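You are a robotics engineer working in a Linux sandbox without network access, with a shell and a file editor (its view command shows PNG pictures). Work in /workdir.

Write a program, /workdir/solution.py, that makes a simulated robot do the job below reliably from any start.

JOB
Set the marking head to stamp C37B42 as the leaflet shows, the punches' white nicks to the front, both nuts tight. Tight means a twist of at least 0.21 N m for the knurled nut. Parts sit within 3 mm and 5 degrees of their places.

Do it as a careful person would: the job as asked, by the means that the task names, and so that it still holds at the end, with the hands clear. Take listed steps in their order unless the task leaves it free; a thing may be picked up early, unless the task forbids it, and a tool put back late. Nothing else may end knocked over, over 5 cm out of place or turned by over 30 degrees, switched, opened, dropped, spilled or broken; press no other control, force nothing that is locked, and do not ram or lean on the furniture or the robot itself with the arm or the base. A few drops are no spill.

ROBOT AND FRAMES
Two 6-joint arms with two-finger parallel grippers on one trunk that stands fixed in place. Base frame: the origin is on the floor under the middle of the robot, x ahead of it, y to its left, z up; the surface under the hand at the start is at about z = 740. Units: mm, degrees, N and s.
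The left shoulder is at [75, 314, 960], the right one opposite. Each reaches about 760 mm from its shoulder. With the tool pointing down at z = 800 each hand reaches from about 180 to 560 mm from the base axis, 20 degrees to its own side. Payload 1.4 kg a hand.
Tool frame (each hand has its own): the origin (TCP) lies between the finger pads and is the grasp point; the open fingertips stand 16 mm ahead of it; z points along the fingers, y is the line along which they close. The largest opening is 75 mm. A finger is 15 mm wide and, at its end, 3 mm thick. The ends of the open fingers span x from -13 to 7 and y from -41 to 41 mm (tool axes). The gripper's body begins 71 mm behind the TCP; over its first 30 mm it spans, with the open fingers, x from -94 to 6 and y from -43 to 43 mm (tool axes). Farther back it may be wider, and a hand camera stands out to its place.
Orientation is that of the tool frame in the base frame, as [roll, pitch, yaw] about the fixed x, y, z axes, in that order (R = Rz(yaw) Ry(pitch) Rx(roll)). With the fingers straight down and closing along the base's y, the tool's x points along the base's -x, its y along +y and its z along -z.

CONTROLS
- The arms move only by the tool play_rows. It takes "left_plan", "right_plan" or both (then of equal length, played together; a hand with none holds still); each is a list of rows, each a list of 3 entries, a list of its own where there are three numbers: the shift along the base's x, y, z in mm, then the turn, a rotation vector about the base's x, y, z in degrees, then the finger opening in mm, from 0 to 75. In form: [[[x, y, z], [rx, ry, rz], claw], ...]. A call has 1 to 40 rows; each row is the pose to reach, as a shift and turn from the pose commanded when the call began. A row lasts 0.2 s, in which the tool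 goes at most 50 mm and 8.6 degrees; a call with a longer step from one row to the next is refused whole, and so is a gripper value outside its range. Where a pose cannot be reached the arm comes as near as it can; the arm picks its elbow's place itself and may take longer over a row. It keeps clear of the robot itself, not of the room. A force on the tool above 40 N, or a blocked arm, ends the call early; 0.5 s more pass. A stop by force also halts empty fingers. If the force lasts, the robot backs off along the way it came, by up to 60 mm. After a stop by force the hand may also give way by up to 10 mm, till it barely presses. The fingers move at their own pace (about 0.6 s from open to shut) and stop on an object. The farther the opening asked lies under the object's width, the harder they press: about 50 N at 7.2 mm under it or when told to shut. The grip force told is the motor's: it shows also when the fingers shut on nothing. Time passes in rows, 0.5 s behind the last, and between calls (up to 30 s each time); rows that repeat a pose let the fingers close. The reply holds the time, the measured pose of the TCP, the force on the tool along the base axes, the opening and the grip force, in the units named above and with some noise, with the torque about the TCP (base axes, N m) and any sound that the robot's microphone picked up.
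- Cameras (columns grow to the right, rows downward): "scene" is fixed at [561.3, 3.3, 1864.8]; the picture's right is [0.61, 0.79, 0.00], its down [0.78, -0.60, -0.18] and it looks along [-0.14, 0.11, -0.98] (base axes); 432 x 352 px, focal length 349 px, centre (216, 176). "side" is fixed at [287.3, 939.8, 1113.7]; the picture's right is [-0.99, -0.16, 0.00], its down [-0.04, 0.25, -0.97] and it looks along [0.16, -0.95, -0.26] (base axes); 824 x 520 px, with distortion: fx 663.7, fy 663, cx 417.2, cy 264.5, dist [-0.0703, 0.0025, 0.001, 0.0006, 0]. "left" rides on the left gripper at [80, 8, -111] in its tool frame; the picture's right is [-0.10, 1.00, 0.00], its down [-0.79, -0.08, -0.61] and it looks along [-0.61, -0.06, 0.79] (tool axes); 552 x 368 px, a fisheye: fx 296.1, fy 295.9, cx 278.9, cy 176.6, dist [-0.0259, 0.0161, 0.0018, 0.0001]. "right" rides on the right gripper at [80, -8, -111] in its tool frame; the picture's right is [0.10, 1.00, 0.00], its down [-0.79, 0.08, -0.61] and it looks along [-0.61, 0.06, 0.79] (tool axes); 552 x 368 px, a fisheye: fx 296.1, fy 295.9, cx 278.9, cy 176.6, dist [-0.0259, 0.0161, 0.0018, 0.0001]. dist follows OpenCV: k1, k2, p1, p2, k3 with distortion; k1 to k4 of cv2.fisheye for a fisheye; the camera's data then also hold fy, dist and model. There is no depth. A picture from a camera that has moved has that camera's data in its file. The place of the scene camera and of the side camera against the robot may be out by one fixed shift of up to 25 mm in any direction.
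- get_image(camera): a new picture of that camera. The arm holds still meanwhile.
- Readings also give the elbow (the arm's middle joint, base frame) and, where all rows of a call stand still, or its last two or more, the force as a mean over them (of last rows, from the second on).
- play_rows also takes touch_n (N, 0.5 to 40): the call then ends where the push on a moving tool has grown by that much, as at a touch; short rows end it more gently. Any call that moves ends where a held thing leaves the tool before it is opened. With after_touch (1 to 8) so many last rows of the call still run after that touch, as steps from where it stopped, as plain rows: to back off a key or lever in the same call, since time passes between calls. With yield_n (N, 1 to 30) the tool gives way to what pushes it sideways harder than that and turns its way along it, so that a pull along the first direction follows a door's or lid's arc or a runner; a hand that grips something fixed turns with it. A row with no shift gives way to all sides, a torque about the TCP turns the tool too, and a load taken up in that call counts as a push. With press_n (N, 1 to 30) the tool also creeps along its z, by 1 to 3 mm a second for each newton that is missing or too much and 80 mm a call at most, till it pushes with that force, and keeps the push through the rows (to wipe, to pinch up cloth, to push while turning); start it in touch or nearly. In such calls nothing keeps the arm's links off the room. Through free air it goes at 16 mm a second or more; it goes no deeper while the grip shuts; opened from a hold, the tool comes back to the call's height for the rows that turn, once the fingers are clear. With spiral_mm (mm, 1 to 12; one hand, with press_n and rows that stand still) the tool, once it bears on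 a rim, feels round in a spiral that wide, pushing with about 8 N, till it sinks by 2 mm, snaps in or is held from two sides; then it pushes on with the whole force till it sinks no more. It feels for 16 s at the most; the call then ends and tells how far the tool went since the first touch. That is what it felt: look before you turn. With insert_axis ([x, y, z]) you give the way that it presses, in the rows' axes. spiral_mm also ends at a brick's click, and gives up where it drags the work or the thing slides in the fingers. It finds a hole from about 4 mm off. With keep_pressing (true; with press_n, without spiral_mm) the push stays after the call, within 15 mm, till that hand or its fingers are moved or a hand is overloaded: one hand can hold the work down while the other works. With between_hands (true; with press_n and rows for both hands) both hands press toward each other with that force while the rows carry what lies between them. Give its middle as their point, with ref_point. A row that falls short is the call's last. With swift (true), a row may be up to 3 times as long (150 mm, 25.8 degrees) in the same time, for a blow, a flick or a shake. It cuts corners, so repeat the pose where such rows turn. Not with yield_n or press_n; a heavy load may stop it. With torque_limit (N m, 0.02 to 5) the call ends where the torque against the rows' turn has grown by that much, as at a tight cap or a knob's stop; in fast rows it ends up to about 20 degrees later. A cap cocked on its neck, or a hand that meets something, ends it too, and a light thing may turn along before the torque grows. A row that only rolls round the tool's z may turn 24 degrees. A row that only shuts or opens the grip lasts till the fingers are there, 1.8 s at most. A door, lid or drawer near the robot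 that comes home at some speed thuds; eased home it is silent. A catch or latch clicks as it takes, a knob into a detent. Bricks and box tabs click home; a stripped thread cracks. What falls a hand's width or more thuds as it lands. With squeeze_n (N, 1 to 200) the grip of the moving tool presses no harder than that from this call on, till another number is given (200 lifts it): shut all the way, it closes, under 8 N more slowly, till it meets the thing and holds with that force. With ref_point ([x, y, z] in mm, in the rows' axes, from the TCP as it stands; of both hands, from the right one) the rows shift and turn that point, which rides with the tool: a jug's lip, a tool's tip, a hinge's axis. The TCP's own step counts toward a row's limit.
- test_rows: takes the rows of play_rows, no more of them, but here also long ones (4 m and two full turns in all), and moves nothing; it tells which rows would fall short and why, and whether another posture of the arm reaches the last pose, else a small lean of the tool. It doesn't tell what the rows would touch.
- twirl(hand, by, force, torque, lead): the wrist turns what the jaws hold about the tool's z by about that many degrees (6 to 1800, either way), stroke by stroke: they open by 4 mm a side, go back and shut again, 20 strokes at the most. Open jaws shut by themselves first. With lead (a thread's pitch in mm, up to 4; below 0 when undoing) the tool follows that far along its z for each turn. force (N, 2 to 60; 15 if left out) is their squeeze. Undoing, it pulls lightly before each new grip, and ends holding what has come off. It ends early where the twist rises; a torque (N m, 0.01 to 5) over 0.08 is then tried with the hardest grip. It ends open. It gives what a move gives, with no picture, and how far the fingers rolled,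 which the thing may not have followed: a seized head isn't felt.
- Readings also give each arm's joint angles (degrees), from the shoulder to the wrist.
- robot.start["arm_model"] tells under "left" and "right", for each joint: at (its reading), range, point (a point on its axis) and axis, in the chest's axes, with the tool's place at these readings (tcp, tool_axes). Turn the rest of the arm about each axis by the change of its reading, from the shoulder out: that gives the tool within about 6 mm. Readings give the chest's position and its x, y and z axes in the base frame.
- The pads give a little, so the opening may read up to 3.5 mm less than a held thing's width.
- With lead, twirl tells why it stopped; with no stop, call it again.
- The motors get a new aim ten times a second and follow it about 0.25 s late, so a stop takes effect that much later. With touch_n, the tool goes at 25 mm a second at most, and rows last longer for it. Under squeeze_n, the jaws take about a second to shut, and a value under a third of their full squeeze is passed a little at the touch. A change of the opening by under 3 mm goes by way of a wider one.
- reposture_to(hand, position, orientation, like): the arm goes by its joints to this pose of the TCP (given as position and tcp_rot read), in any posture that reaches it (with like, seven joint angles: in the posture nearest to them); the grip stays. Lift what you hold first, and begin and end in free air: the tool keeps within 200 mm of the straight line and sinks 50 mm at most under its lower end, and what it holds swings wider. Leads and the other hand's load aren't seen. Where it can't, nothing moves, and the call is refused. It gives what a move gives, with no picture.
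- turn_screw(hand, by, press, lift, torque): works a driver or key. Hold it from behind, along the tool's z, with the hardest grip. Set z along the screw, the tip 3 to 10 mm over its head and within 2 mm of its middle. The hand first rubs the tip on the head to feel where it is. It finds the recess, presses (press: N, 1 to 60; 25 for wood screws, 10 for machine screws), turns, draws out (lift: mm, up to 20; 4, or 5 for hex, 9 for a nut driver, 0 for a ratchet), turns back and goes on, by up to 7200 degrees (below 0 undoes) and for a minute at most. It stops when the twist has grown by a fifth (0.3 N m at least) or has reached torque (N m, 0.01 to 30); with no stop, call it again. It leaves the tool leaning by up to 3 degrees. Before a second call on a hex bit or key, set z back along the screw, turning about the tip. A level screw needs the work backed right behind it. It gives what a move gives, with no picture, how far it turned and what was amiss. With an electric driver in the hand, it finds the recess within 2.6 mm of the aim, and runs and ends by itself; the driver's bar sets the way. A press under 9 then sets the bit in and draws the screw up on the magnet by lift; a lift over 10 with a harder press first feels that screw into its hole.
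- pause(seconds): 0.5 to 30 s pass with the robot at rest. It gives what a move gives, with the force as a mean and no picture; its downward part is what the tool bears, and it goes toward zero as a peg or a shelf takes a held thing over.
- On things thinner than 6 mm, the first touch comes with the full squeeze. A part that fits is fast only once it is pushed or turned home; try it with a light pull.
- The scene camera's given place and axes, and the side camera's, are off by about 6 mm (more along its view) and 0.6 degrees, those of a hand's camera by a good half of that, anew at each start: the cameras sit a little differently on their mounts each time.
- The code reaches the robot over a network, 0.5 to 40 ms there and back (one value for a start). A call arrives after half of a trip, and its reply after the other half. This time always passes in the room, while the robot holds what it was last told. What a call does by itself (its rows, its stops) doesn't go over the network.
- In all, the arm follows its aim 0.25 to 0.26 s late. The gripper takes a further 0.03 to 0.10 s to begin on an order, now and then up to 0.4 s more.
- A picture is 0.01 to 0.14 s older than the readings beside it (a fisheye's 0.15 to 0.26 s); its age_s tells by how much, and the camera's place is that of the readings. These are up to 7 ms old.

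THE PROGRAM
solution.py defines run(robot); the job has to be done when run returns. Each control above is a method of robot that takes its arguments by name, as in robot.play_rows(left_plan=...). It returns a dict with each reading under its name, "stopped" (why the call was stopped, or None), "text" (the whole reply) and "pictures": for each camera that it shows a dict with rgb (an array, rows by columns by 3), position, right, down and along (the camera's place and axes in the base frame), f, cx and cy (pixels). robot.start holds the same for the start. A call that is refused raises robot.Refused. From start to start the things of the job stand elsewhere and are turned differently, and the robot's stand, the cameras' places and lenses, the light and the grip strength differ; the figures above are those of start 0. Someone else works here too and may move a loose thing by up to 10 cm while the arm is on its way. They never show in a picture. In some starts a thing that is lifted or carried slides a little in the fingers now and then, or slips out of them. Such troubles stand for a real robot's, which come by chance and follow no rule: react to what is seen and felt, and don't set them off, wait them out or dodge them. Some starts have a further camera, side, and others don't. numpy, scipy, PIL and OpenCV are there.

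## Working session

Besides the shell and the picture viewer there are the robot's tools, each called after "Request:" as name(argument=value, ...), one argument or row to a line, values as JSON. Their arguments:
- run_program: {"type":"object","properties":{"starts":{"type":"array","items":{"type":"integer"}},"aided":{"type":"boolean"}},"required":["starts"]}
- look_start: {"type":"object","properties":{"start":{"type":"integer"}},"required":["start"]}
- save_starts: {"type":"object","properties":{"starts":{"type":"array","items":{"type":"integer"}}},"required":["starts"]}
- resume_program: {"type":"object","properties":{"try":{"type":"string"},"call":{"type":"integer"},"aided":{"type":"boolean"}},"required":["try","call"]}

Start 0 reads:
time: 0.0
left_position: [229.0, 501.6, 998.9]
left_tcp_rot: [179.4, -0.3, -179.8]
left_force: [0.0, 0.0, 0.2]
left_wrist_torque: [0.01, 0.01, 0.02]
left_finger_gap: 74.9
left_finger_force: 0.1
left_joint angles: [-43.1, 4.5, 0.0, 95.7, 79.6, 90.6, -42.9]
left_elbow: [90.1, 328.0, 1223.0]
right_position: [288.8, -421.1, 996.2]
right_tcp_rot: [-179.6, -0.2, 179.9]
right_force: [-0.8, 0.0, -0.6]
right_wrist_torque: [-0.02, 0.03, -0.02]
right_finger_gap: 74.9
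right_finger_force: 0.0
right_joint angles: [-23.7, 5.8, 0.0, 94.8, 79.4, 90.5, -23.6]
right_elbow: [102.9, -319.0, 1223.1]
chest position: [-0.0, -0.0, 959.9]
chest axes: [[1.0, 0.0, 0.0], [0.0, 1.0, 0.0], [0.0, 0.0, 1.0]]
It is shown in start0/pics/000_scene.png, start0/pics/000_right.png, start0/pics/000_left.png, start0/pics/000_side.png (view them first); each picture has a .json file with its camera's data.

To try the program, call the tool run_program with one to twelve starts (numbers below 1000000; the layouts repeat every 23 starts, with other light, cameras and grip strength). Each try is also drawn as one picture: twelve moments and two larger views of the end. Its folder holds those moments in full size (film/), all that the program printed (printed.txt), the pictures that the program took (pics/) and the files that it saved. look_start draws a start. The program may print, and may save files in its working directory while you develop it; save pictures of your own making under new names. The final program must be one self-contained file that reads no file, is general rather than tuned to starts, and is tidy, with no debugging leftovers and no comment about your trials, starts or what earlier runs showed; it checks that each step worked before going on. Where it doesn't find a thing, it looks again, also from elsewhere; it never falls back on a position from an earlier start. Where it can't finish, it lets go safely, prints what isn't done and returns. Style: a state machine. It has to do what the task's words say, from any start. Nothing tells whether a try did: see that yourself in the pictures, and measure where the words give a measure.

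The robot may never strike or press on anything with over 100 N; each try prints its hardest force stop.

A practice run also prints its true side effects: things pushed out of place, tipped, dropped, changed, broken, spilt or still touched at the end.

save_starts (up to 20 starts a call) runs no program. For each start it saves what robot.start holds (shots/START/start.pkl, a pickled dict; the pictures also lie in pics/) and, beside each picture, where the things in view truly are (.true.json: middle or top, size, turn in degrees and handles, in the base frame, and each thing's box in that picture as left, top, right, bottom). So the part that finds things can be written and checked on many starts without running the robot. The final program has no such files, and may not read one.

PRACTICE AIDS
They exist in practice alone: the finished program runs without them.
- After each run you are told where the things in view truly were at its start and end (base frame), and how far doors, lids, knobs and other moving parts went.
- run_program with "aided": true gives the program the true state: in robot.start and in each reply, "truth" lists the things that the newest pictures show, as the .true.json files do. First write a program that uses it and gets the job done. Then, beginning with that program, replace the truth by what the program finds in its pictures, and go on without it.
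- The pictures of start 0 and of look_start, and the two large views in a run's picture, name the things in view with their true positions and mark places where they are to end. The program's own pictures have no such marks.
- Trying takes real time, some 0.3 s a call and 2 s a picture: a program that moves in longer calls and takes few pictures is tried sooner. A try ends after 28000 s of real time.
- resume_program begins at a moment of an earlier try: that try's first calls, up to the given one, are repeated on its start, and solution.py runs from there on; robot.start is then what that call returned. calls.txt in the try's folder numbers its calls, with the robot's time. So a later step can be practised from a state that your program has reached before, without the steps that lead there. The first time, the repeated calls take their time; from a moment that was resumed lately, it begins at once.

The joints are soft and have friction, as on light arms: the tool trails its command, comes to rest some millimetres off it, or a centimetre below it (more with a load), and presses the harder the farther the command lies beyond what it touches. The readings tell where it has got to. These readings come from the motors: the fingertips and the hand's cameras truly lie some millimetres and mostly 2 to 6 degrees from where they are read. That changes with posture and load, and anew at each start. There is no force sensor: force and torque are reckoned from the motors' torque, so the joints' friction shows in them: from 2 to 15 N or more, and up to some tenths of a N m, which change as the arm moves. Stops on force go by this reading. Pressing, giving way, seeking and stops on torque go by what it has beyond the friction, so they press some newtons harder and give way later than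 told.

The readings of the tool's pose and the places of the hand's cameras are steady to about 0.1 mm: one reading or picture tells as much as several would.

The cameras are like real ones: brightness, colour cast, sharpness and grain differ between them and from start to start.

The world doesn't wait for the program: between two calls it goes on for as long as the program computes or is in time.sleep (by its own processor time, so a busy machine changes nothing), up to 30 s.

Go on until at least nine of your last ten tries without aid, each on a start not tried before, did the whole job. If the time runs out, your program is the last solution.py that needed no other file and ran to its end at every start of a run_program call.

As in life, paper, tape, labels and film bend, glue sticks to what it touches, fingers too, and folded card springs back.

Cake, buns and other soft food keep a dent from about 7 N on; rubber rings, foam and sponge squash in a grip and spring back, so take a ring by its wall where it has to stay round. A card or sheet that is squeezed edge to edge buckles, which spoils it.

```bash
cd /workdir; ls -laR . | head -50; cat start0/pics/*.json; nproc; free -g
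```

```text
.:
total 16
drwxr-xr-x  4 agent agent 4096 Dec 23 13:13 .
drwxr-xr-x 22 root  root  4096 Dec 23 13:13 ..
drwxr-xr-x  2 agent agent 4096 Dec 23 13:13 pics
drwxr-xr-x  3 agent agent 4096 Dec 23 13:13 start0

./pics:
total 8
drwxr-xr-x 2 agent agent 4096 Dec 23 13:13 .
drwxr-xr-x 4 agent agent 4096 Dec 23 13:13 ..

./start0:
total 12
drwxr-xr-x 3 agent agent 4096 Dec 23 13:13 .
drwxr-xr-x 4 agent agent 4096 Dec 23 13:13 ..
drwxr-xr-x 2 agent agent 4096 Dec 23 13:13 pics

./start0/pics:
total 1316
drwxr-xr-x 2 agent agent   4096 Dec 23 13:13 .
drwxr-xr-x 3 agent agent   4096 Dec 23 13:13 ..
-rw-r--r-- 1 agent agent    271 Jan  1  1970 000_left.json
-rw-r--r-- 1 agent agent 238865 Jan  1  1970 000_left.png
-rw-r--r-- 1 agent agent    271 Jan  1  1970 000_right.json
-rw-r--r-- 1 agent agent 309656 Jan  1  1970 000_right.png
-rw-r--r-- 1 agent agent    193 Jan  1  1970 000_scene.json
-rw-r--r-- 1 agent agent 254303 Jan  1  1970 000_scene.png
-rw-r--r-- 1 agent agent    274 Jan  1  1970 000_side.json
-rw-r--r-- 1 agent agent 511676 Jan  1  1970 000_side.png
{"position": [148.5, 507.1, 1109.9], "right": [0.0948, 0.9954, 0.01], "down": [0.7892, -0.0812, 0.6088], "along": [0.6068, -0.0498, -0.7933], "f": 296.1, "cx": 278.9, "cy": 176.6, "fy": 295.9, "dist": [-0.0259, 0.0161, 0.0018, 0.0001], "model": "fisheye", "age_s": 0.252}{"position": [208.3, -429.1, 1108.0], "right": [-0.0948, 0.9954, -0.0072], "down": [0.789, 0.0795, 0.6092], "along": [0.607, 0.0521, -0.793], "f": 296.1, "cx": 278.9, "cy": 176.6, "fy": 295.9, "dist": [-0.0259, 0.0161, 0.0018, 0.0001], "model": "fisheye", "age_s": 0.186}{"position": [561.3, 3.3, 1864.8], "right": [0.6135, 0.7897, 0.0], "down": [0.7766, -0.6033, -0.1813], "along": [-0.1432, 0.1112, -0.9834], "f": 348.7, "cx": 216.0, "cy": 176.0, "age_s":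 0.024}{"position": [287.3, 939.8, 1113.7], "right": [-0.9869, -0.1613, 0.0], "down": [-0.0416, 0.2548, -0.9661], "along": [0.1558, -0.9534, -0.2582], "f": 663.7, "cx": 417.2, "cy": 264.5, "fy": 663.0, "dist": [-0.0703, 0.0025, 0.001, 0.0006, 0], "model": "radial", "age_s": 0.032}2
               total        used        free      shared  buff/cache   available
Mem:               3           0           3           0           0           3
Swap:              0           0           0
```

View /workdir/start0/pics/000_scene.png

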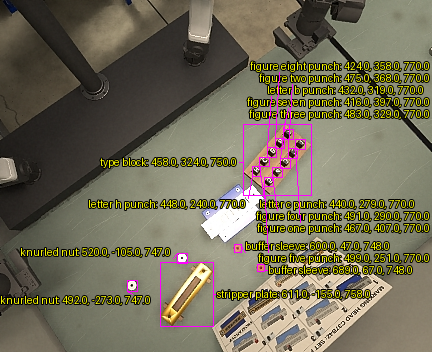

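View /workdir/start0/pics/000_right.png

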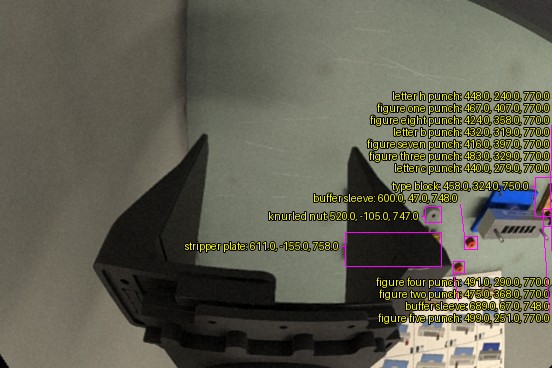

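View /workdir/start0/pics/000_left.png

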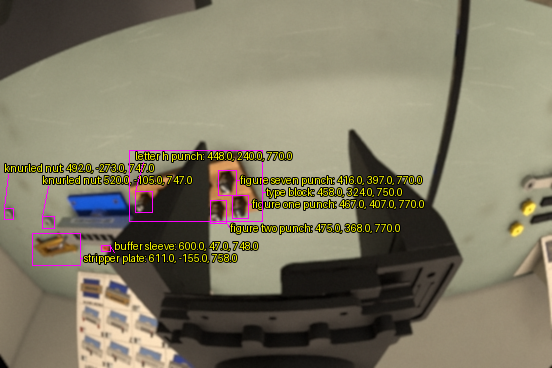

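View /workdir/start0/pics/000_side.png

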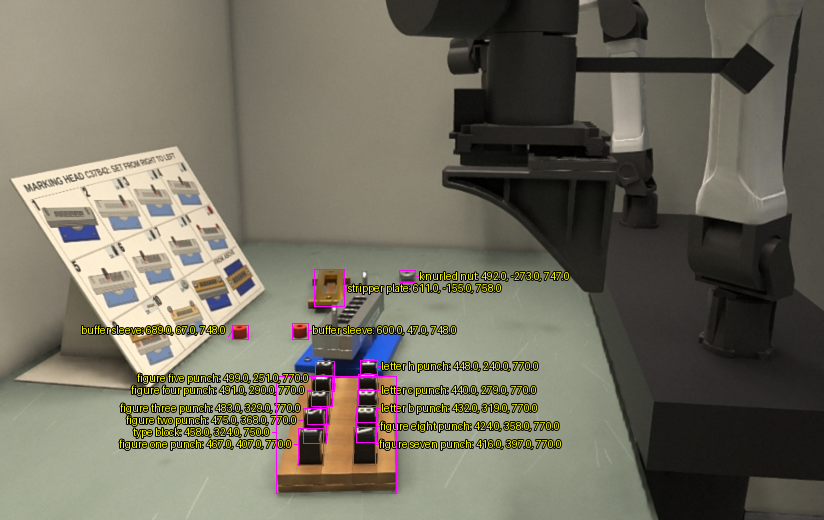

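Request:
save_starts(
  starts=[0,1,2,3,4,5,6,7,8,9,10,11,12,13,14,15,16,17,18,19],
)

```text
shots/0: start.pkl, pics/000_scene.true.json, pics/000_right.true.json, pics/000_left.true.json, pics/000_side.true.json
shots/1: start.pkl, pics/000_scene.true.json, pics/000_right.true.json, pics/000_left.true.json, pics/000_side.true.json
shots/2: start.pkl, pics/000_scene.true.json, pics/000_right.true.json, pics/000_left.true.json, pics/000_side.true.json
shots/3: start.pkl, pics/000_scene.true.json, pics/000_right.true.json, pics/000_left.true.json, pics/000_side.true.json
shots/4: start.pkl, pics/000_scene.true.json, pics/000_right.true.json, pics/000_left.true.json, pics/000_side.true.json
shots/5: start.pkl, pics/000_scene.true.json, pics/000_right.true.json, pics/000_left.true.json, pics/000_side.true.json
shots/6: start.pkl, pics/000_scene.true.json, pics/000_right.true.json, pics/000_left.true.json, pics/000_side.true.json
shots/7: start.pkl, pics/000_scene.true.json, pics/000_right.true.json, pics/000_left.true.json, pics/000_side.true.json
shots/8: start.pkl, pics/000_scene.true.json, pics/000_right.true.json, pics/000_left.true.json, pics/000_side.true.json
shots/9: start.pkl, pics/000_scene.true.json, pics/000_right.true.json, pics/000_left.true.json, pics/000_side.true.json
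shots/10: start.pkl, pics/000_scene.true.json, pics/000_right.true.json, pics/000_left.true.json, pics/000_side.true.json
shots/11: start.pkl, pics/000_scene.true.json, pics/000_right.true.json, pics/000_left.true.json, pics/000_side.true.json
shots/12: start.pkl, pics/000_scene.true.json, pics/000_right.true.json, pics/000_left.true.json, pics/000_side.true.json
shots/13: start.pkl, pics/000_scene.true.json, pics/000_right.true.json, pics/000_left.true.json, pics/000_side.true.json
shots/14: start.pkl, pics/000_scene.true.json, pics/000_right.true.json, pics/000_left.true.json, pics/000_side.true.json
shots/15: start.pkl, pics/000_scene.true.json, pics/000_right.true.json, pics/000_left.true.json, pics/000_side.true.json
shots/16: start.pkl, pics/000_scene.true.json, pics/000_right.true.json, pics/000_left.true.json, pics/000_side.true.json
shots/17: start.pkl, pics/000_scene.true.json, pics/000_right.true.json, pics/000_left.true.json, pics/000_side.true.json
shots/18: start.pkl, pics/000_scene.true.json, pics/000_right.true.json, pics/000_left.true.json, pics/000_side.true.json
shots/19: start.pkl, pics/000_scene.true.json, pics/000_right.true.json, pics/000_left.true.json, pics/000_side.true.json
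```

Request:
save_starts(
  starts=[20,21,22,23,24,25,26,27,28,29,30,31,32,33,34,35,36,37,38,39],
)

```text
shots/20: start.pkl, pics/000_scene.true.json, pics/000_right.true.json, pics/000_left.true.json, pics/000_side.true.json
shots/21: start.pkl, pics/000_scene.true.json, pics/000_right.true.json, pics/000_left.true.json, pics/000_side.true.json
shots/22: start.pkl, pics/000_scene.true.json, pics/000_right.true.json, pics/000_left.true.json, pics/000_side.true.json
shots/23: start.pkl, pics/000_scene.true.json, pics/000_right.true.json, pics/000_left.true.json, pics/000_side.true.json
shots/24: start.pkl, pics/000_scene.true.json, pics/000_right.true.json, pics/000_left.true.json, pics/000_side.true.json
shots/25: start.pkl, pics/000_scene.true.json, pics/000_right.true.json, pics/000_left.true.json, pics/000_side.true.json
shots/26: start.pkl, pics/000_scene.true.json, pics/000_right.true.json, pics/000_left.true.json, pics/000_side.true.json
shots/27: start.pkl, pics/000_scene.true.json, pics/000_right.true.json, pics/000_left.true.json, pics/000_side.true.json
shots/28: start.pkl, pics/000_scene.true.json, pics/000_right.true.json, pics/000_left.true.json, pics/000_side.true.json
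shots/29: start.pkl, pics/000_scene.true.json, pics/000_right.true.json, pics/000_left.true.json, pics/000_side.true.json
shots/30: start.pkl, pics/000_scene.true.json, pics/000_right.true.json, pics/000_left.true.json, pics/000_side.true.json
shots/31: start.pkl, pics/000_scene.true.json, pics/000_right.true.json, pics/000_left.true.json, pics/000_side.true.json
shots/32: start.pkl, pics/000_scene.true.json, pics/000_right.true.json, pics/000_left.true.json, pics/000_side.true.json
shots/33: start.pkl, pics/000_scene.true.json, pics/000_right.true.json, pics/000_left.true.json, pics/000_side.true.json
shots/34: start.pkl, pics/000_scene.true.json, pics/000_right.true.json, pics/000_left.true.json, pics/000_side.true.json
shots/35: start.pkl, pics/000_scene.true.json, pics/000_right.true.json, pics/000_left.true.json, pics/000_side.true.json
shots/36: start.pkl, pics/000_scene.true.json, pics/000_right.true.json, pics/000_left.true.json, pics/000_side.true.json
shots/37: start.pkl, pics/000_scene.true.json, pics/000_right.true.json, pics/000_left.true.json, pics/000_side.true.json
shots/38: start.pkl, pics/000_scene.true.json, pics/000_right.true.json, pics/000_left.true.json, pics/000_side.true.json
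shots/39: start.pkl, pics/000_scene.true.json, pics/000_right.true.json, pics/000_left.true.json, pics/000_side.true.json
```

```bash
cd /workdir; ls shots/0/pics; cat shots/0/pics/000_scene.true.json; echo; python -c "
import pickle
s=pickle.load(open('shots/0/start.pkl','rb'))
for k,v in s.items():
    if k=='pictures':
        for c,p in v.items(): print(c,{a:(b if a!='rgb' else b.shape) for a,b in p.items()})
    else: print(k,repr(v))
"; python -V; pip list 2>/dev/null
```

```text
000_left.json
000_left.png
000_left.true.json
000_right.json
000_right.png
000_right.true.json
000_scene.json
000_scene.png
000_scene.true.json
000_side.json
000_side.png
000_side.true.json
{"time_s": 0.0, "things": [{"name": "letter c punch", "centre": [440.0, 279.0, 770.0], "size": [16.0, 20.0, 44.0], "yaw": -78.0, "tilt": 0, "foot_top_z": [748.0, 792.0], "box": [259, 157, 269, 166]}, {"name": "figure three punch", "centre": [483.0, 329.0, 770.0], "size": [16.0, 20.0, 44.0], "yaw": -78.0, "tilt": 0, "foot_top_z": [748.0, 792.0], "box": [280, 158, 290, 168]}, {"name": "figure seven punch", "centre": [416.0, 397.0, 770.0], "size": [16.0, 20.0, 44.0], "yaw": -78.0, "tilt": 0, "foot_top_z": [748.0, 792.0], "box": [283, 129, 293, 139]}, {"name": "letter b punch", "centre": [432.0, 319.0, 770.0], "size": [16.0, 20.0, 44.0], "yaw": -78.0, "tilt": 0, "foot_top_z": [748.0, 792.0], "box": [267, 147, 276, 157]}, {"name": "figure four punch", "centre": [491.0, 290.0, 770.0], "size": [16.0, 20.0, 44.0], "yaw": -78.0, "tilt": 0, "foot_top_z": [748.0, 792.0], "box": [272, 167, 282, 177]}, {"name": "figure two punch", "centre": [475.0, 368.0, 770.0], "size": [16.0, 20.0, 44.0], "yaw": -78.0, "tilt": 0, "foot_top_z": [748.0, 792.0], "box": [288, 148, 297, 158]}, {"name": "stripper plate", "centre": [611.0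, -155.0, 758.0], "size": [196.0, 48.0, 8.0], "yaw": -75.0, "tilt": 0, "foot_top_z": [754.0, 762.0], "box": [160, 262, 213, 326]}, {"name": "buffer sleeve", "centre": [689.0, 67.0, 748.0], "size": [22.0, 22.0, 16.0], "yaw": -163.0, "tilt": 0, "foot_top_z": [740.0, 756.0], "box": [257, 264, 264, 271]}, {"name": "buffer sleeve", "centre": [600.0, 47.0, 748.0], "size": [22.0, 22.0, 16.0], "yaw": 27.0, "tilt": 0, "foot_top_z": [740.0, 756.0], "box": [234, 244, 241, 252]}, {"name": "knurled nut", "centre": [520.0, -105.0, 747.0], "size": [30.0, 30.0, 15.0], "yaw": 92.0, "tilt": 0, "foot_top_z": [740.0, 755.0], "box": [177, 253, 187, 263]}, {"name": "knurled nut", "centre": [492.0, -273.0, 747.0], "size": [30.0, 30.0, 15.0], "yaw": -55.0, "tilt": 0, "foot_top_z": [740.0, 755.0], "box": [127, 280, 137, 291]}, {"name": "figure eight punch", "centre": [424.0, 358.0, 770.0], "size": [16.0, 20.0, 44.0], "yaw": -78.0, "tilt": 0, "foot_top_z": [748.0, 792.0], "box": [275, 138, 284, 148]}, {"name": "figure one punch", "centre": [467.0, 407.0, 770.0], "size": [16.0, 20.0, 44.0], "yaw": -78.0, "tilt": 0, "foot_top_z": [748.0, 792.0], "box": [295, 139, 305, 149]}, {"name": "type block", "centre": [458.0, 324.0, 750.0], "size": [210.0, 110.0, 20.0], "yaw": -78.0, "tilt": 0, "foot_top_z": [740.0, 760.0], "box": [243, 124, 311, 195]}, {"name": "letter h punch", "centre": [448.0, 240.0, 770.0], "size": [16.0, 20.0, 44.0], "yaw": -78.0, "tilt": 0, "foot_top_z": [748.0, 792.0], "box": [252, 166, 260, 176]}, {"name": "figure five punch", "centre": [499.0, 251.0, 770.0], "size": [16.0, 20.0, 44.0], "yaw": -78.0, "tilt": 0, "foot_top_z": [748.0, 792.0], "box": [264, 177, 273, 186]}]}
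stopped None
text 'time: 0.0\nleft_position: [229.0, 501.6, 998.9]\nleft_tcp_rot: [179.4, -0.3, -179.8]\nleft_force: [0.0, 0.0, 0.2]\nleft_wrist_torque: [0.01, 0.01, 0.02]\nleft_finger_gap: 74.9\nleft_finger_force: 0.1\nleft_joint angles: [-43.1, 4.5, 0.0, 95.7, 79.6, 90.6, -42.9]\nleft_elbow: [90.1, 328.0, 1223.0]\nright_position: [288.8, -421.1, 996.2]\nright_tcp_rot: [-179.6, -0.2, 179.9]\nright_force: [-0.8, 0.0, -0.6]\nright_wrist_torque: [-0.02, 0.03, -0.02]\nright_finger_gap: 74.9\nright_finger_force: 0.0\nright_joint angles: [-23.7, 5.8, 0.0, 94.8, 79.4, 90.5, -23.6]\nright_elbow: [102.9, -319.0, 1223.1]\nchest position: [-0.0, -0.0, 959.9]\nchest axes: [[1.0, 0.0, 0.0], [0.0, 1.0, 0.0], [0.0, 0.0, 1.0]]'
time 0.0
left_position [229.0, 501.6, 998.9]
left_tcp_rot [179.4, -0.3, -179.8]
left_force [0.0, 0.0, 0.2]
left_wrist_torque [0.01, 0.01, 0.02]
left_finger_gap 74.9
left_finger_force 0.1
left_joint angles [-43.1, 4.5, 0.0, 95.7, 79.6, 90.6, -42.9]
left_elbow [90.1, 328.0, 1223.0]
right_position [288.8, -421.1, 996.2]
right_tcp_rot [-179.6, -0.2, 179.9]
right_force [-0.8, 0.0, -0.6]
right_wrist_torque [-0.02, 0.03, -0.02]
right_finger_gap 74.9
right_finger_force 0.0
right_joint angles [-23.7, 5.8, 0.0, 94.8, 79.4, 90.5, -23.6]
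right_elbow [102.9, -319.0, 1223.1]
chest position [-0.0, -0.0, 959.9]
chest axes [[1.0, 0.0, 0.0], [0.0, 1.0, 0.0], [0.0, 0.0, 1.0]]
scene {'position': array([ 561.3,    3.3, 1864.8]), 'right': array([0.6135, 0.7897, 0.    ]), 'down': array([ 0.7766, -0.6033, -0.1813]), 'along': array([-0.1432,  0.1112, -0.9834]), 'f': 348.7, 'cx': 216.0, 'cy': 176.0, 'age_s': 0.024, 'rgb': (352, 432, 3)}
right {'position': array([ 208.3, -429.1, 1108. ]), 'right': array([-0.0948,  0.9954, -0.0072]), 'down': array([0.789 , 0.0795, 0.6092]), 'along': array([ 0.607 ,  0.0521, -0.793 ]), 'f': 296.1, 'cx': 278.9, 'cy': 176.6, 'fy': 295.9, 'dist': array([-0.0259,  0.0161,  0.0018,  0.0001]), 'model': 'fisheye', 'age_s': 0.186, 'rgb': (368, 552, 3)}
left {'position': array([ 148.5,  507.1, 1109.9]), 'right': array([0.0948, 0.9954, 0.01  ]), 'down': array([ 0.7892, -0.0812,  0.6088]), 'along': array([ 0.6068, -0.0498, -0.7933]), 'f': 296.1, 'cx': 278.9, 'cy': 176.6, 'fy': 295.9, 'dist': array([-0.0259,  0.0161,  0.0018,  0.0001]), 'model': 'fisheye', 'age_s': 0.252, 'rgb': (368, 552, 3)}
side {'position': array([ 287.3,  939.8, 1113.7]), 'right': array([-0.9869, -0.1613,  0.    ]), 'down': array([-0.0416,  0.2548, -0.9661]), 'along': array([ 0.1558, -0.9534, -0.2582]), 'f': 663.7, 'cx': 417.2, 'cy': 264.5, 'fy': 663.0, 'dist': array([-0.0703,  0.0025,  0.001 ,  0.0006,  0.    ]), 'model': 'radial', 'age_s': 0.032, 'rgb': (520, 824, 3)}
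arm_model {'left': {'at': [-43.07, 4.48, 0.0, 95.71, 79.59, 90.62, -42.91], 'range': [[-148.0, 173.0], [-88.0, 118.0], [0.0, 0.0], [2.0, 175.0], [-88.0, 88.0], [2.0, 178.0], [-118.0, 118.0]], 'point': [[60.0, 300.0, -40.9], [74.6, 313.6, 0.0], [74.6, 313.6, 0.0], [89.7, 327.7, 263.2], [273.6, 499.6, 278.9], [302.7, 526.8, 205.1], [273.6, 500.2, 169.6]], 'axis': [[0.0, 0.0, -1.0], [-0.6828, 0.7306, 0.0], [0.0, 0.0, 0.0], [-0.6828, 0.7306, 0.0], [-0.6828, 0.7306, 0.0], [0.7306, 0.6828, 0.0038], [0.0046, -0.0105, 0.9999]], 'slides': [False, False, False, False, False, False, False], 'tcp': [229.0, 501.5, 38.8], 'tool_axes': [[-1.0, -0.0027, 0.0045], [-0.0026, 0.9999, 0.0105], [-0.0046, 0.0105, -0.9999]]}, 'right': {'at': [-23.7, 5.83, 0.0, 94.85, 79.39, 90.46, -23.57], 'range': [[-148.0, 173.0], [-88.0, 118.0], [0.0, 0.0], [2.0, 175.0], [-88.0, 88.0], [2.0, 178.0], [-118.0, 118.0]], 'point': [[60.0, -300.0, -40.9], [78.3, -308.0, 0.0], [78.3, -308.0, 0.0], [102.9, -318.8, 262.6], [333.5, -420.0, 276.2], [369.6, -435.9, 202.2], [333.3, -420.3, 166.9]], 'axis': [[0.0, 0.0, 1.0], [0.402, 0.9156, 0.0], [0.0, 0.0, 0.0], [0.402, 0.9156, 0.0], [0.402, 0.9156, 0.0], [-0.9156, 0.402, 0.0012], [-0.0043, -0.0068, -1.0]], 'slides': [False, False, False, False, False, False, False], 'tcp': [288.7, -421.1, 36.1], 'tool_axes': [[-1.0, 0.0024, 0.0043], [0.0023, 1.0, -0.0068], [-0.0043, -0.0068, -1.0]]}}
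Python 3.13.15
```

```bash
cd /workdir; python -c "
import cv2, numpy as np, scipy; print(cv2.__version__, np.__version__, scipy.__version__)
im=cv2.imread('shots/0/pics/000_side.png')
cv2.imwrite('pics/a.png',cv2.resize(im[130:520,0:450],None,fx=3,fy=3,interpolation=cv2.INTER_CUBIC))
ims=[cv2.imread(f'shots/{i}/pics/000_scene.png') for i in range(12)]
print([i.shape for i in ims])
cv2.imwrite('pics/b.png',np.vstack([np.hstack(ims[i*4:i*4+4]) for i in range(3)]))
ims=[cv2.imread(f'shots/{i}/pics/000_scene.png') for i in range(12,24)]
cv2.imwrite('pics/c.png',np.vstack([np.hstack(ims[i*4:i*4+4]) for i in range(3)]))
"; python -c "
import pkgutil; print([m.name for m in pkgutil.iter_modules() if 'site-packages' in str(m.module_finder)])"; which gcc g++ cc
```

```text
4.12.0 2.3.5 1.16.1
[(352, 432, 3), (352, 432, 3), (352, 432, 3), (352, 432, 3), (352, 432, 3), (352, 432, 3), (352, 432, 3), (352, 432, 3), (352, 432, 3), (352, 432, 3), (352, 432, 3), (352, 432, 3)]
['OpenGL', 'PIL', 'absl', 'etils', 'fsspec', 'glfw', 'importlib_resources', 'mujoco', 'numpy', 'scipy', 'typing_extensions', 'zipp']which: no gcc in (/usr/local/sbin:/usr/local/bin:/usr/sbin:/usr/bin:/sbin:/bin)
which: no g++ in (/usr/local/sbin:/usr/local/bin:/usr/sbin:/usr/bin:/sbin:/bin)
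which: no cc in (/usr/local/sbin:/usr/local/bin:/usr/sbin:/usr/bin:/sbin:/bin)
```

View /workdir/pics/a.png

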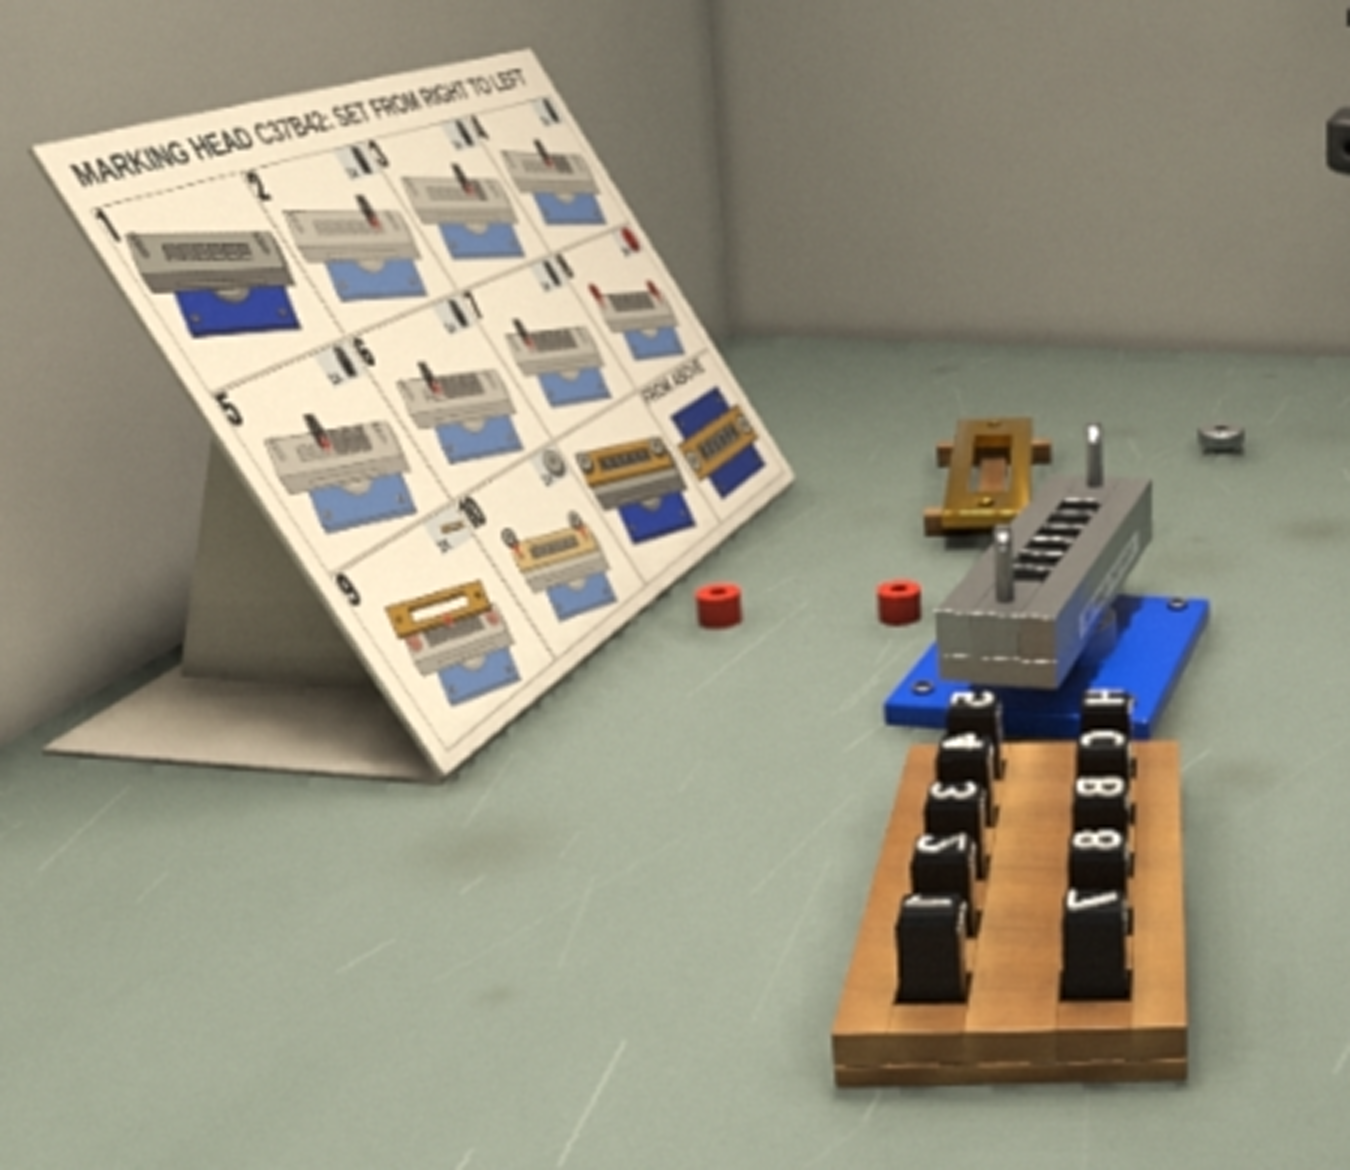

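View /workdir/pics/b.png

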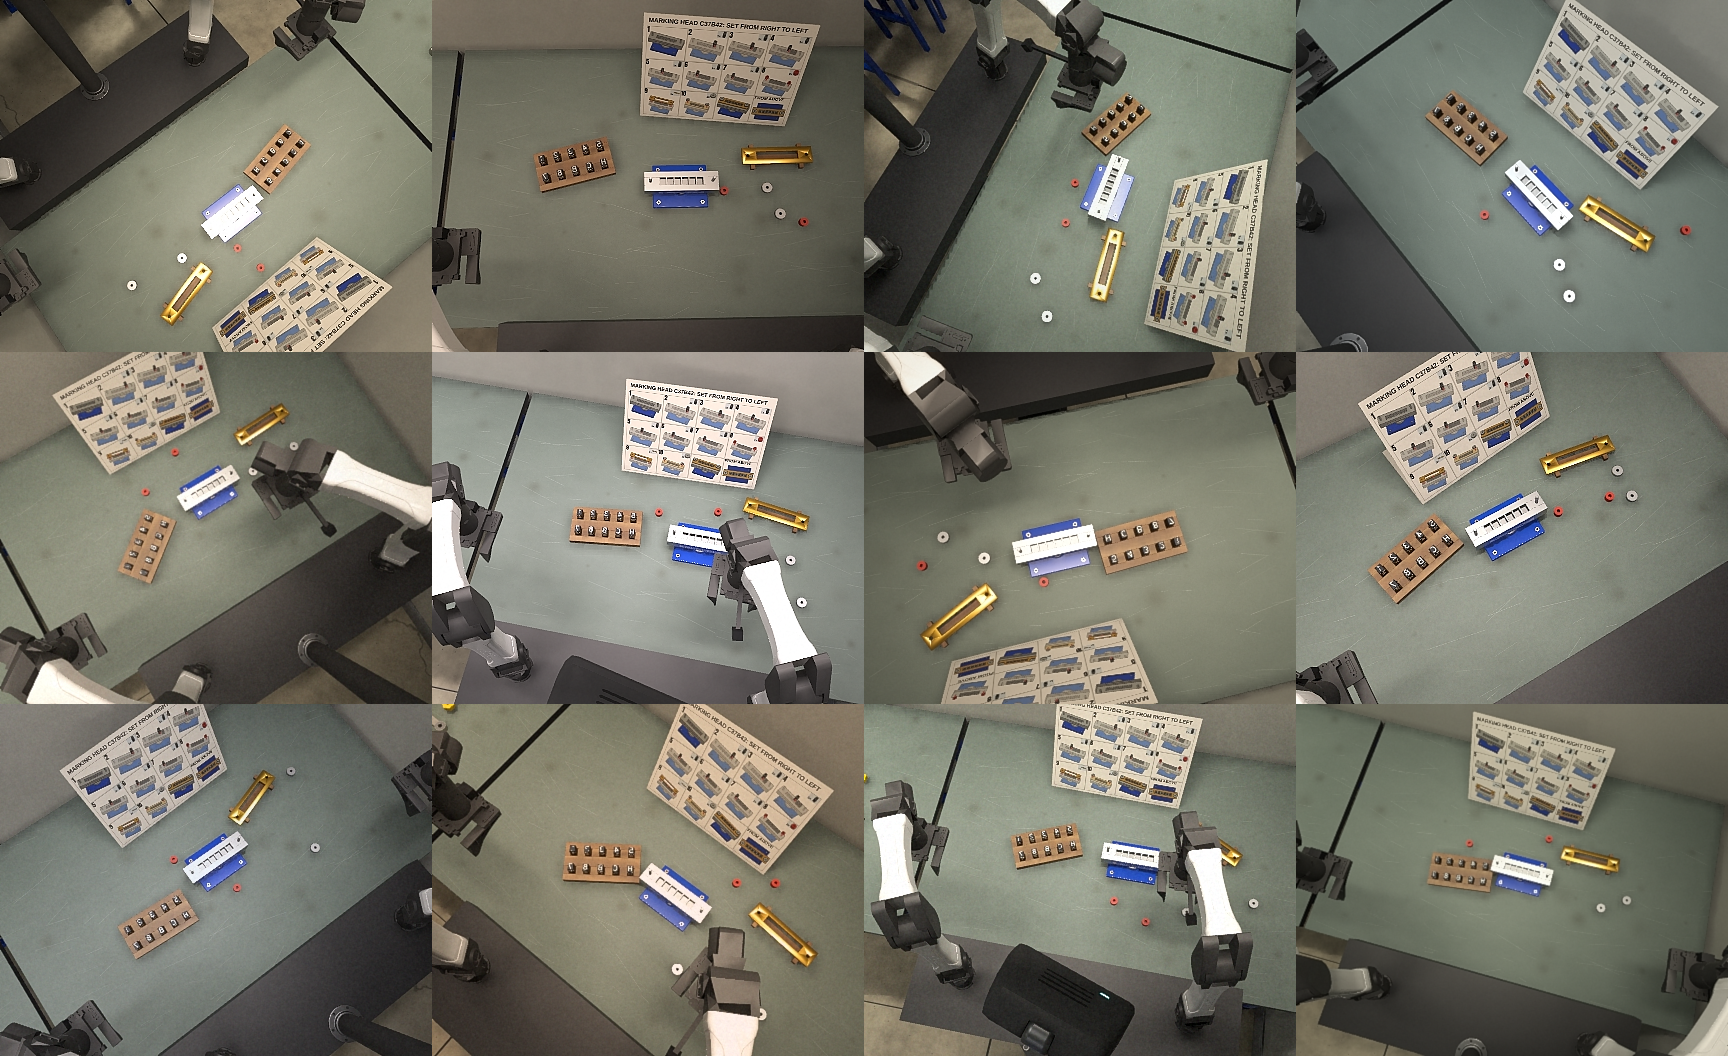

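View /workdir/pics/c.png

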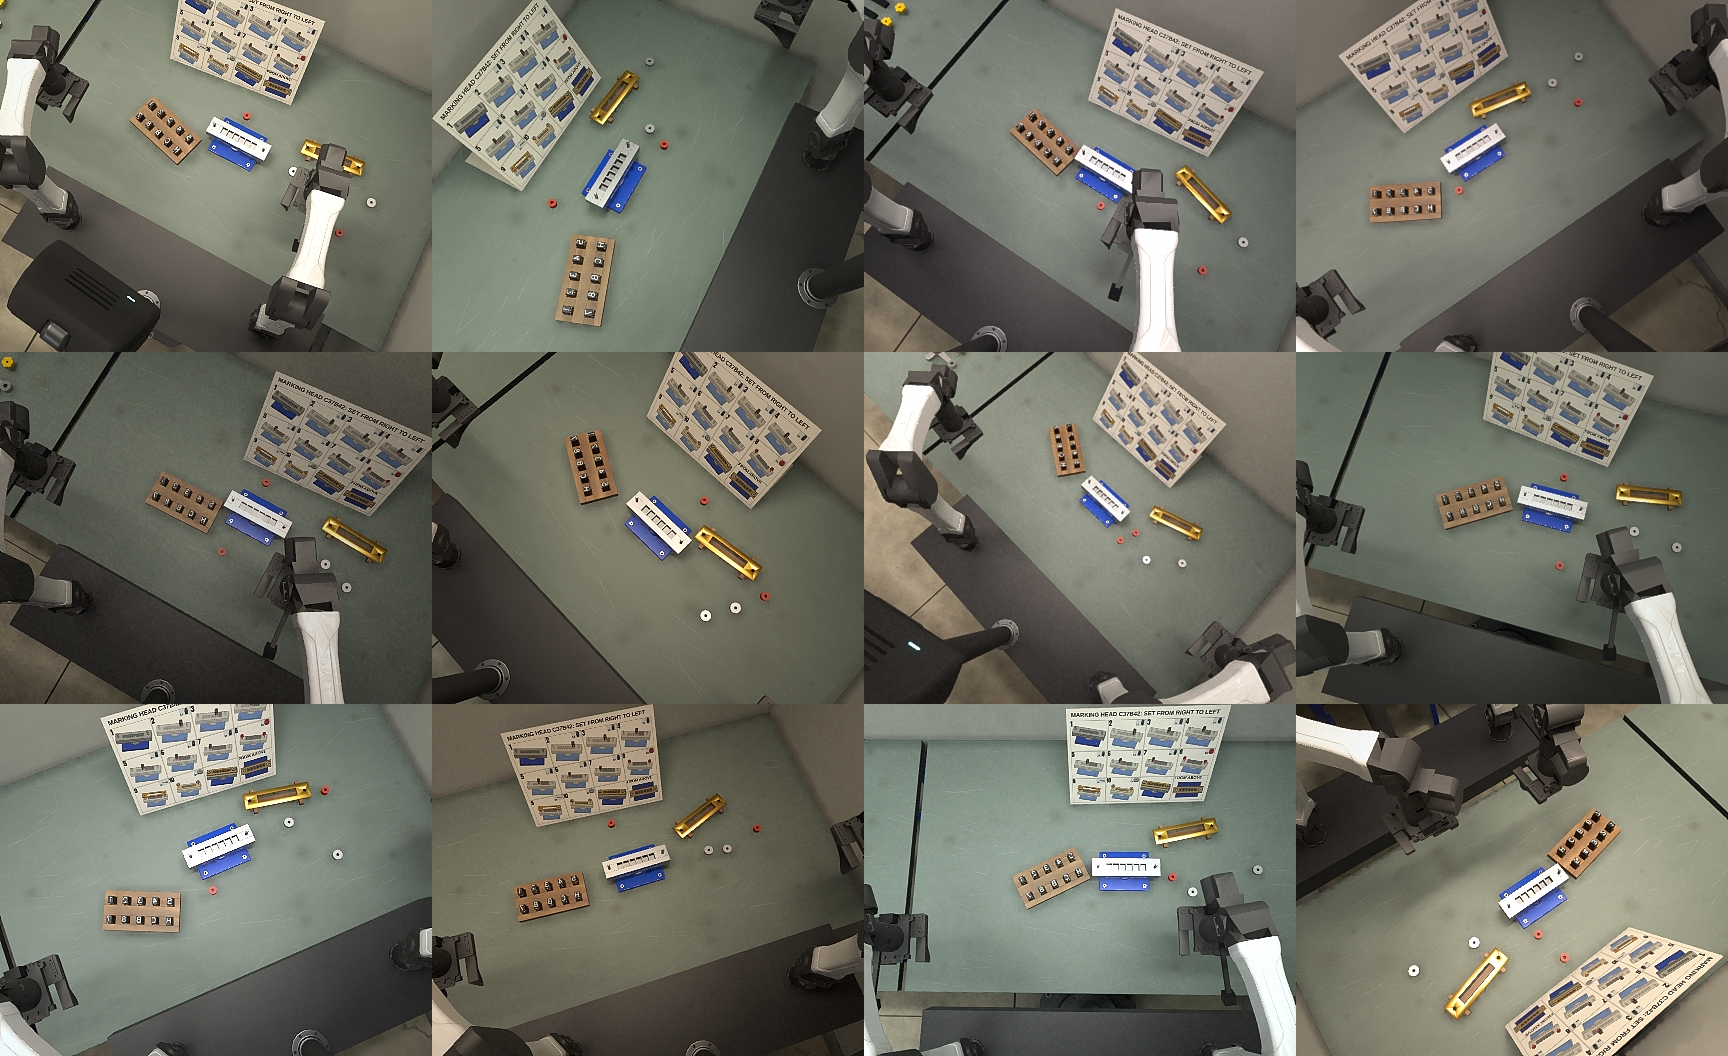

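```bash
cd /workdir; cat > tab.py <<'E'
import json,pickle,numpy as np,glob
for i in range(26):
    T={}
    for f in glob.glob(f'shots/{i}/pics/*.true.json'):
        for t in json.load(open(f))['things']:
            T[(t['name'],tuple(t.get('centre',t.get('top',[]))))]=t
    s=pickle.load(open(f'shots/{i}/start.pkl','rb'))
    b=[t for t in T.values() if t['name']=='type block'][0]
    a=np.radians(b['yaw']);R=np.array([[np.cos(a),np.sin(a)],[-np.sin(a),np.cos(a)]])
    P=[]
    for t in T.values():
        if 'punch' in t['name']:
            l=R@(np.array(t['centre'][:2])-b['centre'][:2])
            P.append((round(l[1]/26),round(l[0]/40),t['name'].split()[1],t['yaw']-b['yaw']))
    P.sort()
    o=[(t['name'][:3],[int(x) for x in t['centre'][:2]])+((t['yaw'],) if t['name'][0]=='s' else ()) for t in T.values() if 'punch' not in t['name'] and t is not b]
    print(i,b['centre'],b['yaw'],' '.join(p[2][:3]+('' if p[3]==0 else str(p[3])) for p in P))
    print('    ',sorted(o),np.round(s['left_position']),np.round(s['right_position']),s['chest position'],list(s['pictures']))
E
python tab.py
```

```text
0 [458.0, 324.0, 750.0] -78.0 sev eig b c h one two thr fou fiv
     [('buf', [600, 47]), ('buf', [689, 67]), ('knu', [492, -273]), ('knu', [520, -105]), ('str', [611, -155], -75.0)] [229. 502. 999.] [ 289. -421.  996.] [-0.0, -0.0, 959.9] ['scene', 'right', 'left', 'side']
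1 [571.0, 292.0, 750.0] -76.0 sev eig b c one two thr fou
     [('buf', [400, -330]), ('buf', [490, -121]), ('knu', [423, -269]), ('knu', [496, -240]), ('pla', [587, -274]), ('str', [587, -274], -89.0)] [253. 476. 998.] [ 272. -449.  998.] [0.1, 0.1, 960.2] ['scene', 'right', 'left', 'side']
2 [451.0, 328.0, 750.0] -114.0 sev eig b c h one two thr fou fiv
     [('buf', [404, 89]), ('buf', [426, -34]), ('knu', [409, -208]), ('knu', [477, -284]), ('str', [578, -98], -85.0)] [ 325.  225. 1000.] [ 290. -419.  998.] [0.0, -0.0, 960.1] ['scene', 'right', 'left', 'side']
3 [496.0, 280.0, 750.0] -84.0 sev eig b c one two thr fou
     [('buf', [375, 60]), ('buf', [731, -309]), ('knu', [398, -230]), ('knu', [432, -159]), ('str', [612, -180], -75.0)] [236. 490. 998.] [ 284. -432.  999.] [-0.0, 0.2, 959.8] ['scene', 'right', 'left', 'side']
4 [457.0, 254.0, 750.0] -53.0 sev eig b c h one two thr fou
     [('buf', [610, 173]), ('buf', [676, 24]), ('knu', [488, -158]), ('knu', [490, -319]), ('pla', [608, -269]), ('str', [608, -269], -87.0)] [256. 474. 999.] [ 311. -120. 1000.] [0.1, 0.1, 959.9] ['scene', 'right', 'left', 'side']
5 [509.0, 187.0, 750.0] -83.0 sev eig b c h one two thr fou
     [('buf', [586, 40]), ('buf', [621, -137]), ('knu', [388, -409]), ('knu', [508, -367]), ('str', [645, -310], -98.0)] [ 280.  440. 1029.] [ 282. -178. 1000.] [0.0, 0.0, 959.9] ['scene', 'right', 'left', 'side']Traceback (most recent call last):
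  File "/workdir/tab.py", line 8, in <module>
    b=[t for t in T.values() if t['name']=='type block'][0]
      ~~~~~~~~~~~~~~~~~~~~~~~~~~~~~~~~~~~~~~~~~~~~~~~~~~^^^
IndexError: list index out of range
```

Request:
look_start(
  start=1,
)

```text
time: 0.0
left_position: [252.9, 476.5, 998.3]
left_tcp_rot: [179.5, -0.1, -179.8]
left_force: [0.0, 0.6, -1.3]
left_wrist_torque: [0.0, 0.02, -0.04]
left_finger_gap: 75.0
left_finger_force: 0.1
left_joint angles: [-36.4, 5.0, 0.0, 95.3, 79.5, 90.5, -36.2]
left_elbow: [94.7, 325.9, 1222.8]
right_position: [271.5, -448.9, 997.6]
right_tcp_rot: [-179.4, -0.1, 179.9]
right_force: [0.7, -0.2, -0.4]
right_wrist_torque: [-0.03, -0.01, -0.02]
right_finger_gap: 75.0
right_finger_force: 0.0
right_joint angles: [-30.0, 5.0, 0.0, 95.4, 79.4, 90.6, -29.8]
right_elbow: [97.1, -321.0, 1223.0]
chest position: [0.1, 0.1, 960.2]
chest axes: [[1.0, 0.0004, 0.0], [-0.0004, 1.0, 0.0], [0.0, 0.0, 1.0]]
pictures: runs/003_start1/pics/000_scene.png, runs/003_start1/pics/000_right.png, runs/003_start1/pics/000_left.png, runs/003_start1/pics/000_side.png
```

```bash
cd /workdir; cat shots/6/pics/000_scene.true.json; echo; cat shots/1/pics/000_scene.true.json | python -m json.tool --compact | tr '}' '\n' | grep -v punch;  cat shots/*/pics/*.true.json | grep -o '"name": "[^"]*"' | sort | uniq -c
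```

```text
{"time_s": 0.0, "things": [{"name": "letter c punch", "centre": [516.0, 119.0, 770.0], "size": [16.0, 20.0, 44.0], "yaw": -87.0, "tilt": 0, "foot_top_z": [748.0, 792.0], "box": [254, 177, 264, 189]}, {"name": "figure three punch", "centre": [566.0, 161.0, 770.0], "size": [16.0, 20.0, 44.0], "yaw": -87.0, "tilt": 0, "foot_top_z": [748.0, 792.0], "box": [275, 193, 286, 205]}, {"name": "figure seven punch", "centre": [510.0, 239.0, 770.0], "size": [16.0, 20.0, 44.0], "yaw": -87.0, "tilt": 0, "foot_top_z": [748.0, 792.0], "box": [300, 164, 311, 177]}, {"name": "letter b punch", "centre": [514.0, 159.0, 770.0], "size": [16.0, 20.0, 44.0], "yaw": -87.0, "tilt": 0, "foot_top_z": [748.0, 792.0], "box": [269, 173, 280, 185]}, {"name": "figure four punch", "centre": [568.0, 121.0, 770.0], "size": [16.0, 20.0, 44.0], "yaw": -87.0, "tilt": 0, "foot_top_z": [748.0, 792.0], "box": [260, 198, 270, 209]}, {"name": "figure two punch", "centre": [564.0, 201.0, 770.0], "size": [16.0, 20.0, 44.0], "yaw": -87.0, "tilt": 0, "foot_top_z": [748.0, 792.0], "box": [291, 189, 302, 200]}, {"name": "stripper plate", "centre": [618.0, -311.0, 758.0], "size": [196.0, 48.0, 8.0], "yaw": -64.0, "tilt": 0, "foot_top_z": [754.0, 762.0], "box": [56, 231, 134, 299]}, {"name": "buffer sleeve", "centre": [476.0, -382.0, 748.0], "size": [22.0, 22.0, 16.0], "yaw": 45.0, "tilt": 0, "foot_top_z": [740.0, 756.0], "box": [53, 209, 64, 219]}, {"name": "buffer sleeve", "centre": [583.0, -97.0, 748.0], "size": [22.0, 22.0, 16.0], "yaw": -116.0, "tilt": 0, "foot_top_z": [740.0, 756.0], "box": [175, 226, 185, 235]}, {"name": "knurled nut", "centre": [492.0, -228.0, 747.0], "size": [30.0, 30.0, 15.0], "yaw": -59.0, "tilt": 0, "foot_top_z": [740.0, 755.0], "box": [114, 200, 127, 213]}, {"name": "knurled nut",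 "centre": [417.0, -319.0, 747.0], "size": [30.0, 30.0, 15.0], "yaw": 100.0, "tilt": 0, "foot_top_z": [740.0, 755.0], "box": [73, 179, 86, 192]}, {"name": "letter h punch", "centre": [518.0, 79.0, 770.0], "size": [16.0, 20.0, 44.0], "yaw": -87.0, "tilt": 0, "foot_top_z": [748.0, 792.0], "box": [239, 182, 248, 193]}, {"name": "figure eight punch", "centre": [512.0, 199.0, 770.0], "size": [16.0, 20.0, 44.0], "yaw": -87.0, "tilt": 0, "foot_top_z": [748.0, 792.0], "box": [285, 169, 295, 181]}, {"name": "figure one punch", "centre": [562.0, 241.0, 770.0], "size": [16.0, 20.0, 44.0], "yaw": -87.0, "tilt": 0, "foot_top_z": [748.0, 792.0], "box": [306, 185, 318, 196]}, {"name": "figure five punch", "centre": [569.0, 81.0, 770.0], "size": [16.0, 20.0, 44.0], "yaw": -87.0, "tilt": 0, "foot_top_z": [748.0, 792.0], "box": [245, 202, 254, 213]}, {"name": "plate rest", "centre": [618.0, -311.0, 747.0], "size": [148.0, 72.0, 14.0], "yaw": -64.0, "tilt": 0, "foot_top_z": [740.0, 754.0], "box": [62, 233, 130, 296]}]}
,{"name":"stripper plate","centre":[587.0,-274.0,758.0],"size":[196.0,48.0,8.0],"yaw":-89.0,"tilt":0,"foot_top_z":[754.0,762.0],"box":[309,146,381,165]
,{"name":"buffer sleeve","centre":[400.0,-330.0,748.0],"size":[22.0,22.0,16.0],"yaw":-73.0,"tilt":0,"foot_top_z":[740.0,756.0],"box":[366,218,376,227]
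,{"name":"buffer sleeve","centre":[490.0,-121.0,748.0],"size":[22.0,22.0,16.0],"yaw":62.0,"tilt":0,"foot_top_z":[740.0,756.0],"box":[287,186,297,196]
,{"name":"knurled nut","centre":[423.0,-269.0,747.0],"size":[30.0,30.0,15.0],"yaw":51.0,"tilt":0,"foot_top_z":[740.0,755.0],"box":[342,208,354,220]
,{"name":"knurled nut","centre":[496.0,-240.0,747.0],"size":[30.0,30.0,15.0],"yaw":-66.0,"tilt":0,"foot_top_z":[740.0,755.0],"box":[329,182,340,193]
,{"name":"plate rest","centre":[587.0,-274.0,747.0],"size":[148.0,72.0,14.0],"yaw":-89.0,"tilt":0,"foot_top_z":[740.0,754.0],"box":[316,143,372,170]
,{"name":"type block","centre":[571.0,292.0,750.0],"size":[210.0,110.0,20.0],"yaw":-76.0,"tilt":0,"foot_top_z":[740.0,760.0],"box":[101,136,184,193]
]

    320 "name": "buffer sleeve"
    160 "name": "figure eight punch"
     80 "name": "figure five punch"
    160 "name": "figure four punch"
    156 "name": "figure one punch"
    160 "name": "figure seven punch"
    160 "name": "figure three punch"
    160 "name": "figure two punch"
    320 "name": "knurled nut"
    160 "name": "letter b punch"
    160 "name": "letter c punch"
    132 "name": "letter h punch"
     64 "name": "plate rest"
    160 "name": "stripper plate"
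    140 "name": "type block"
```

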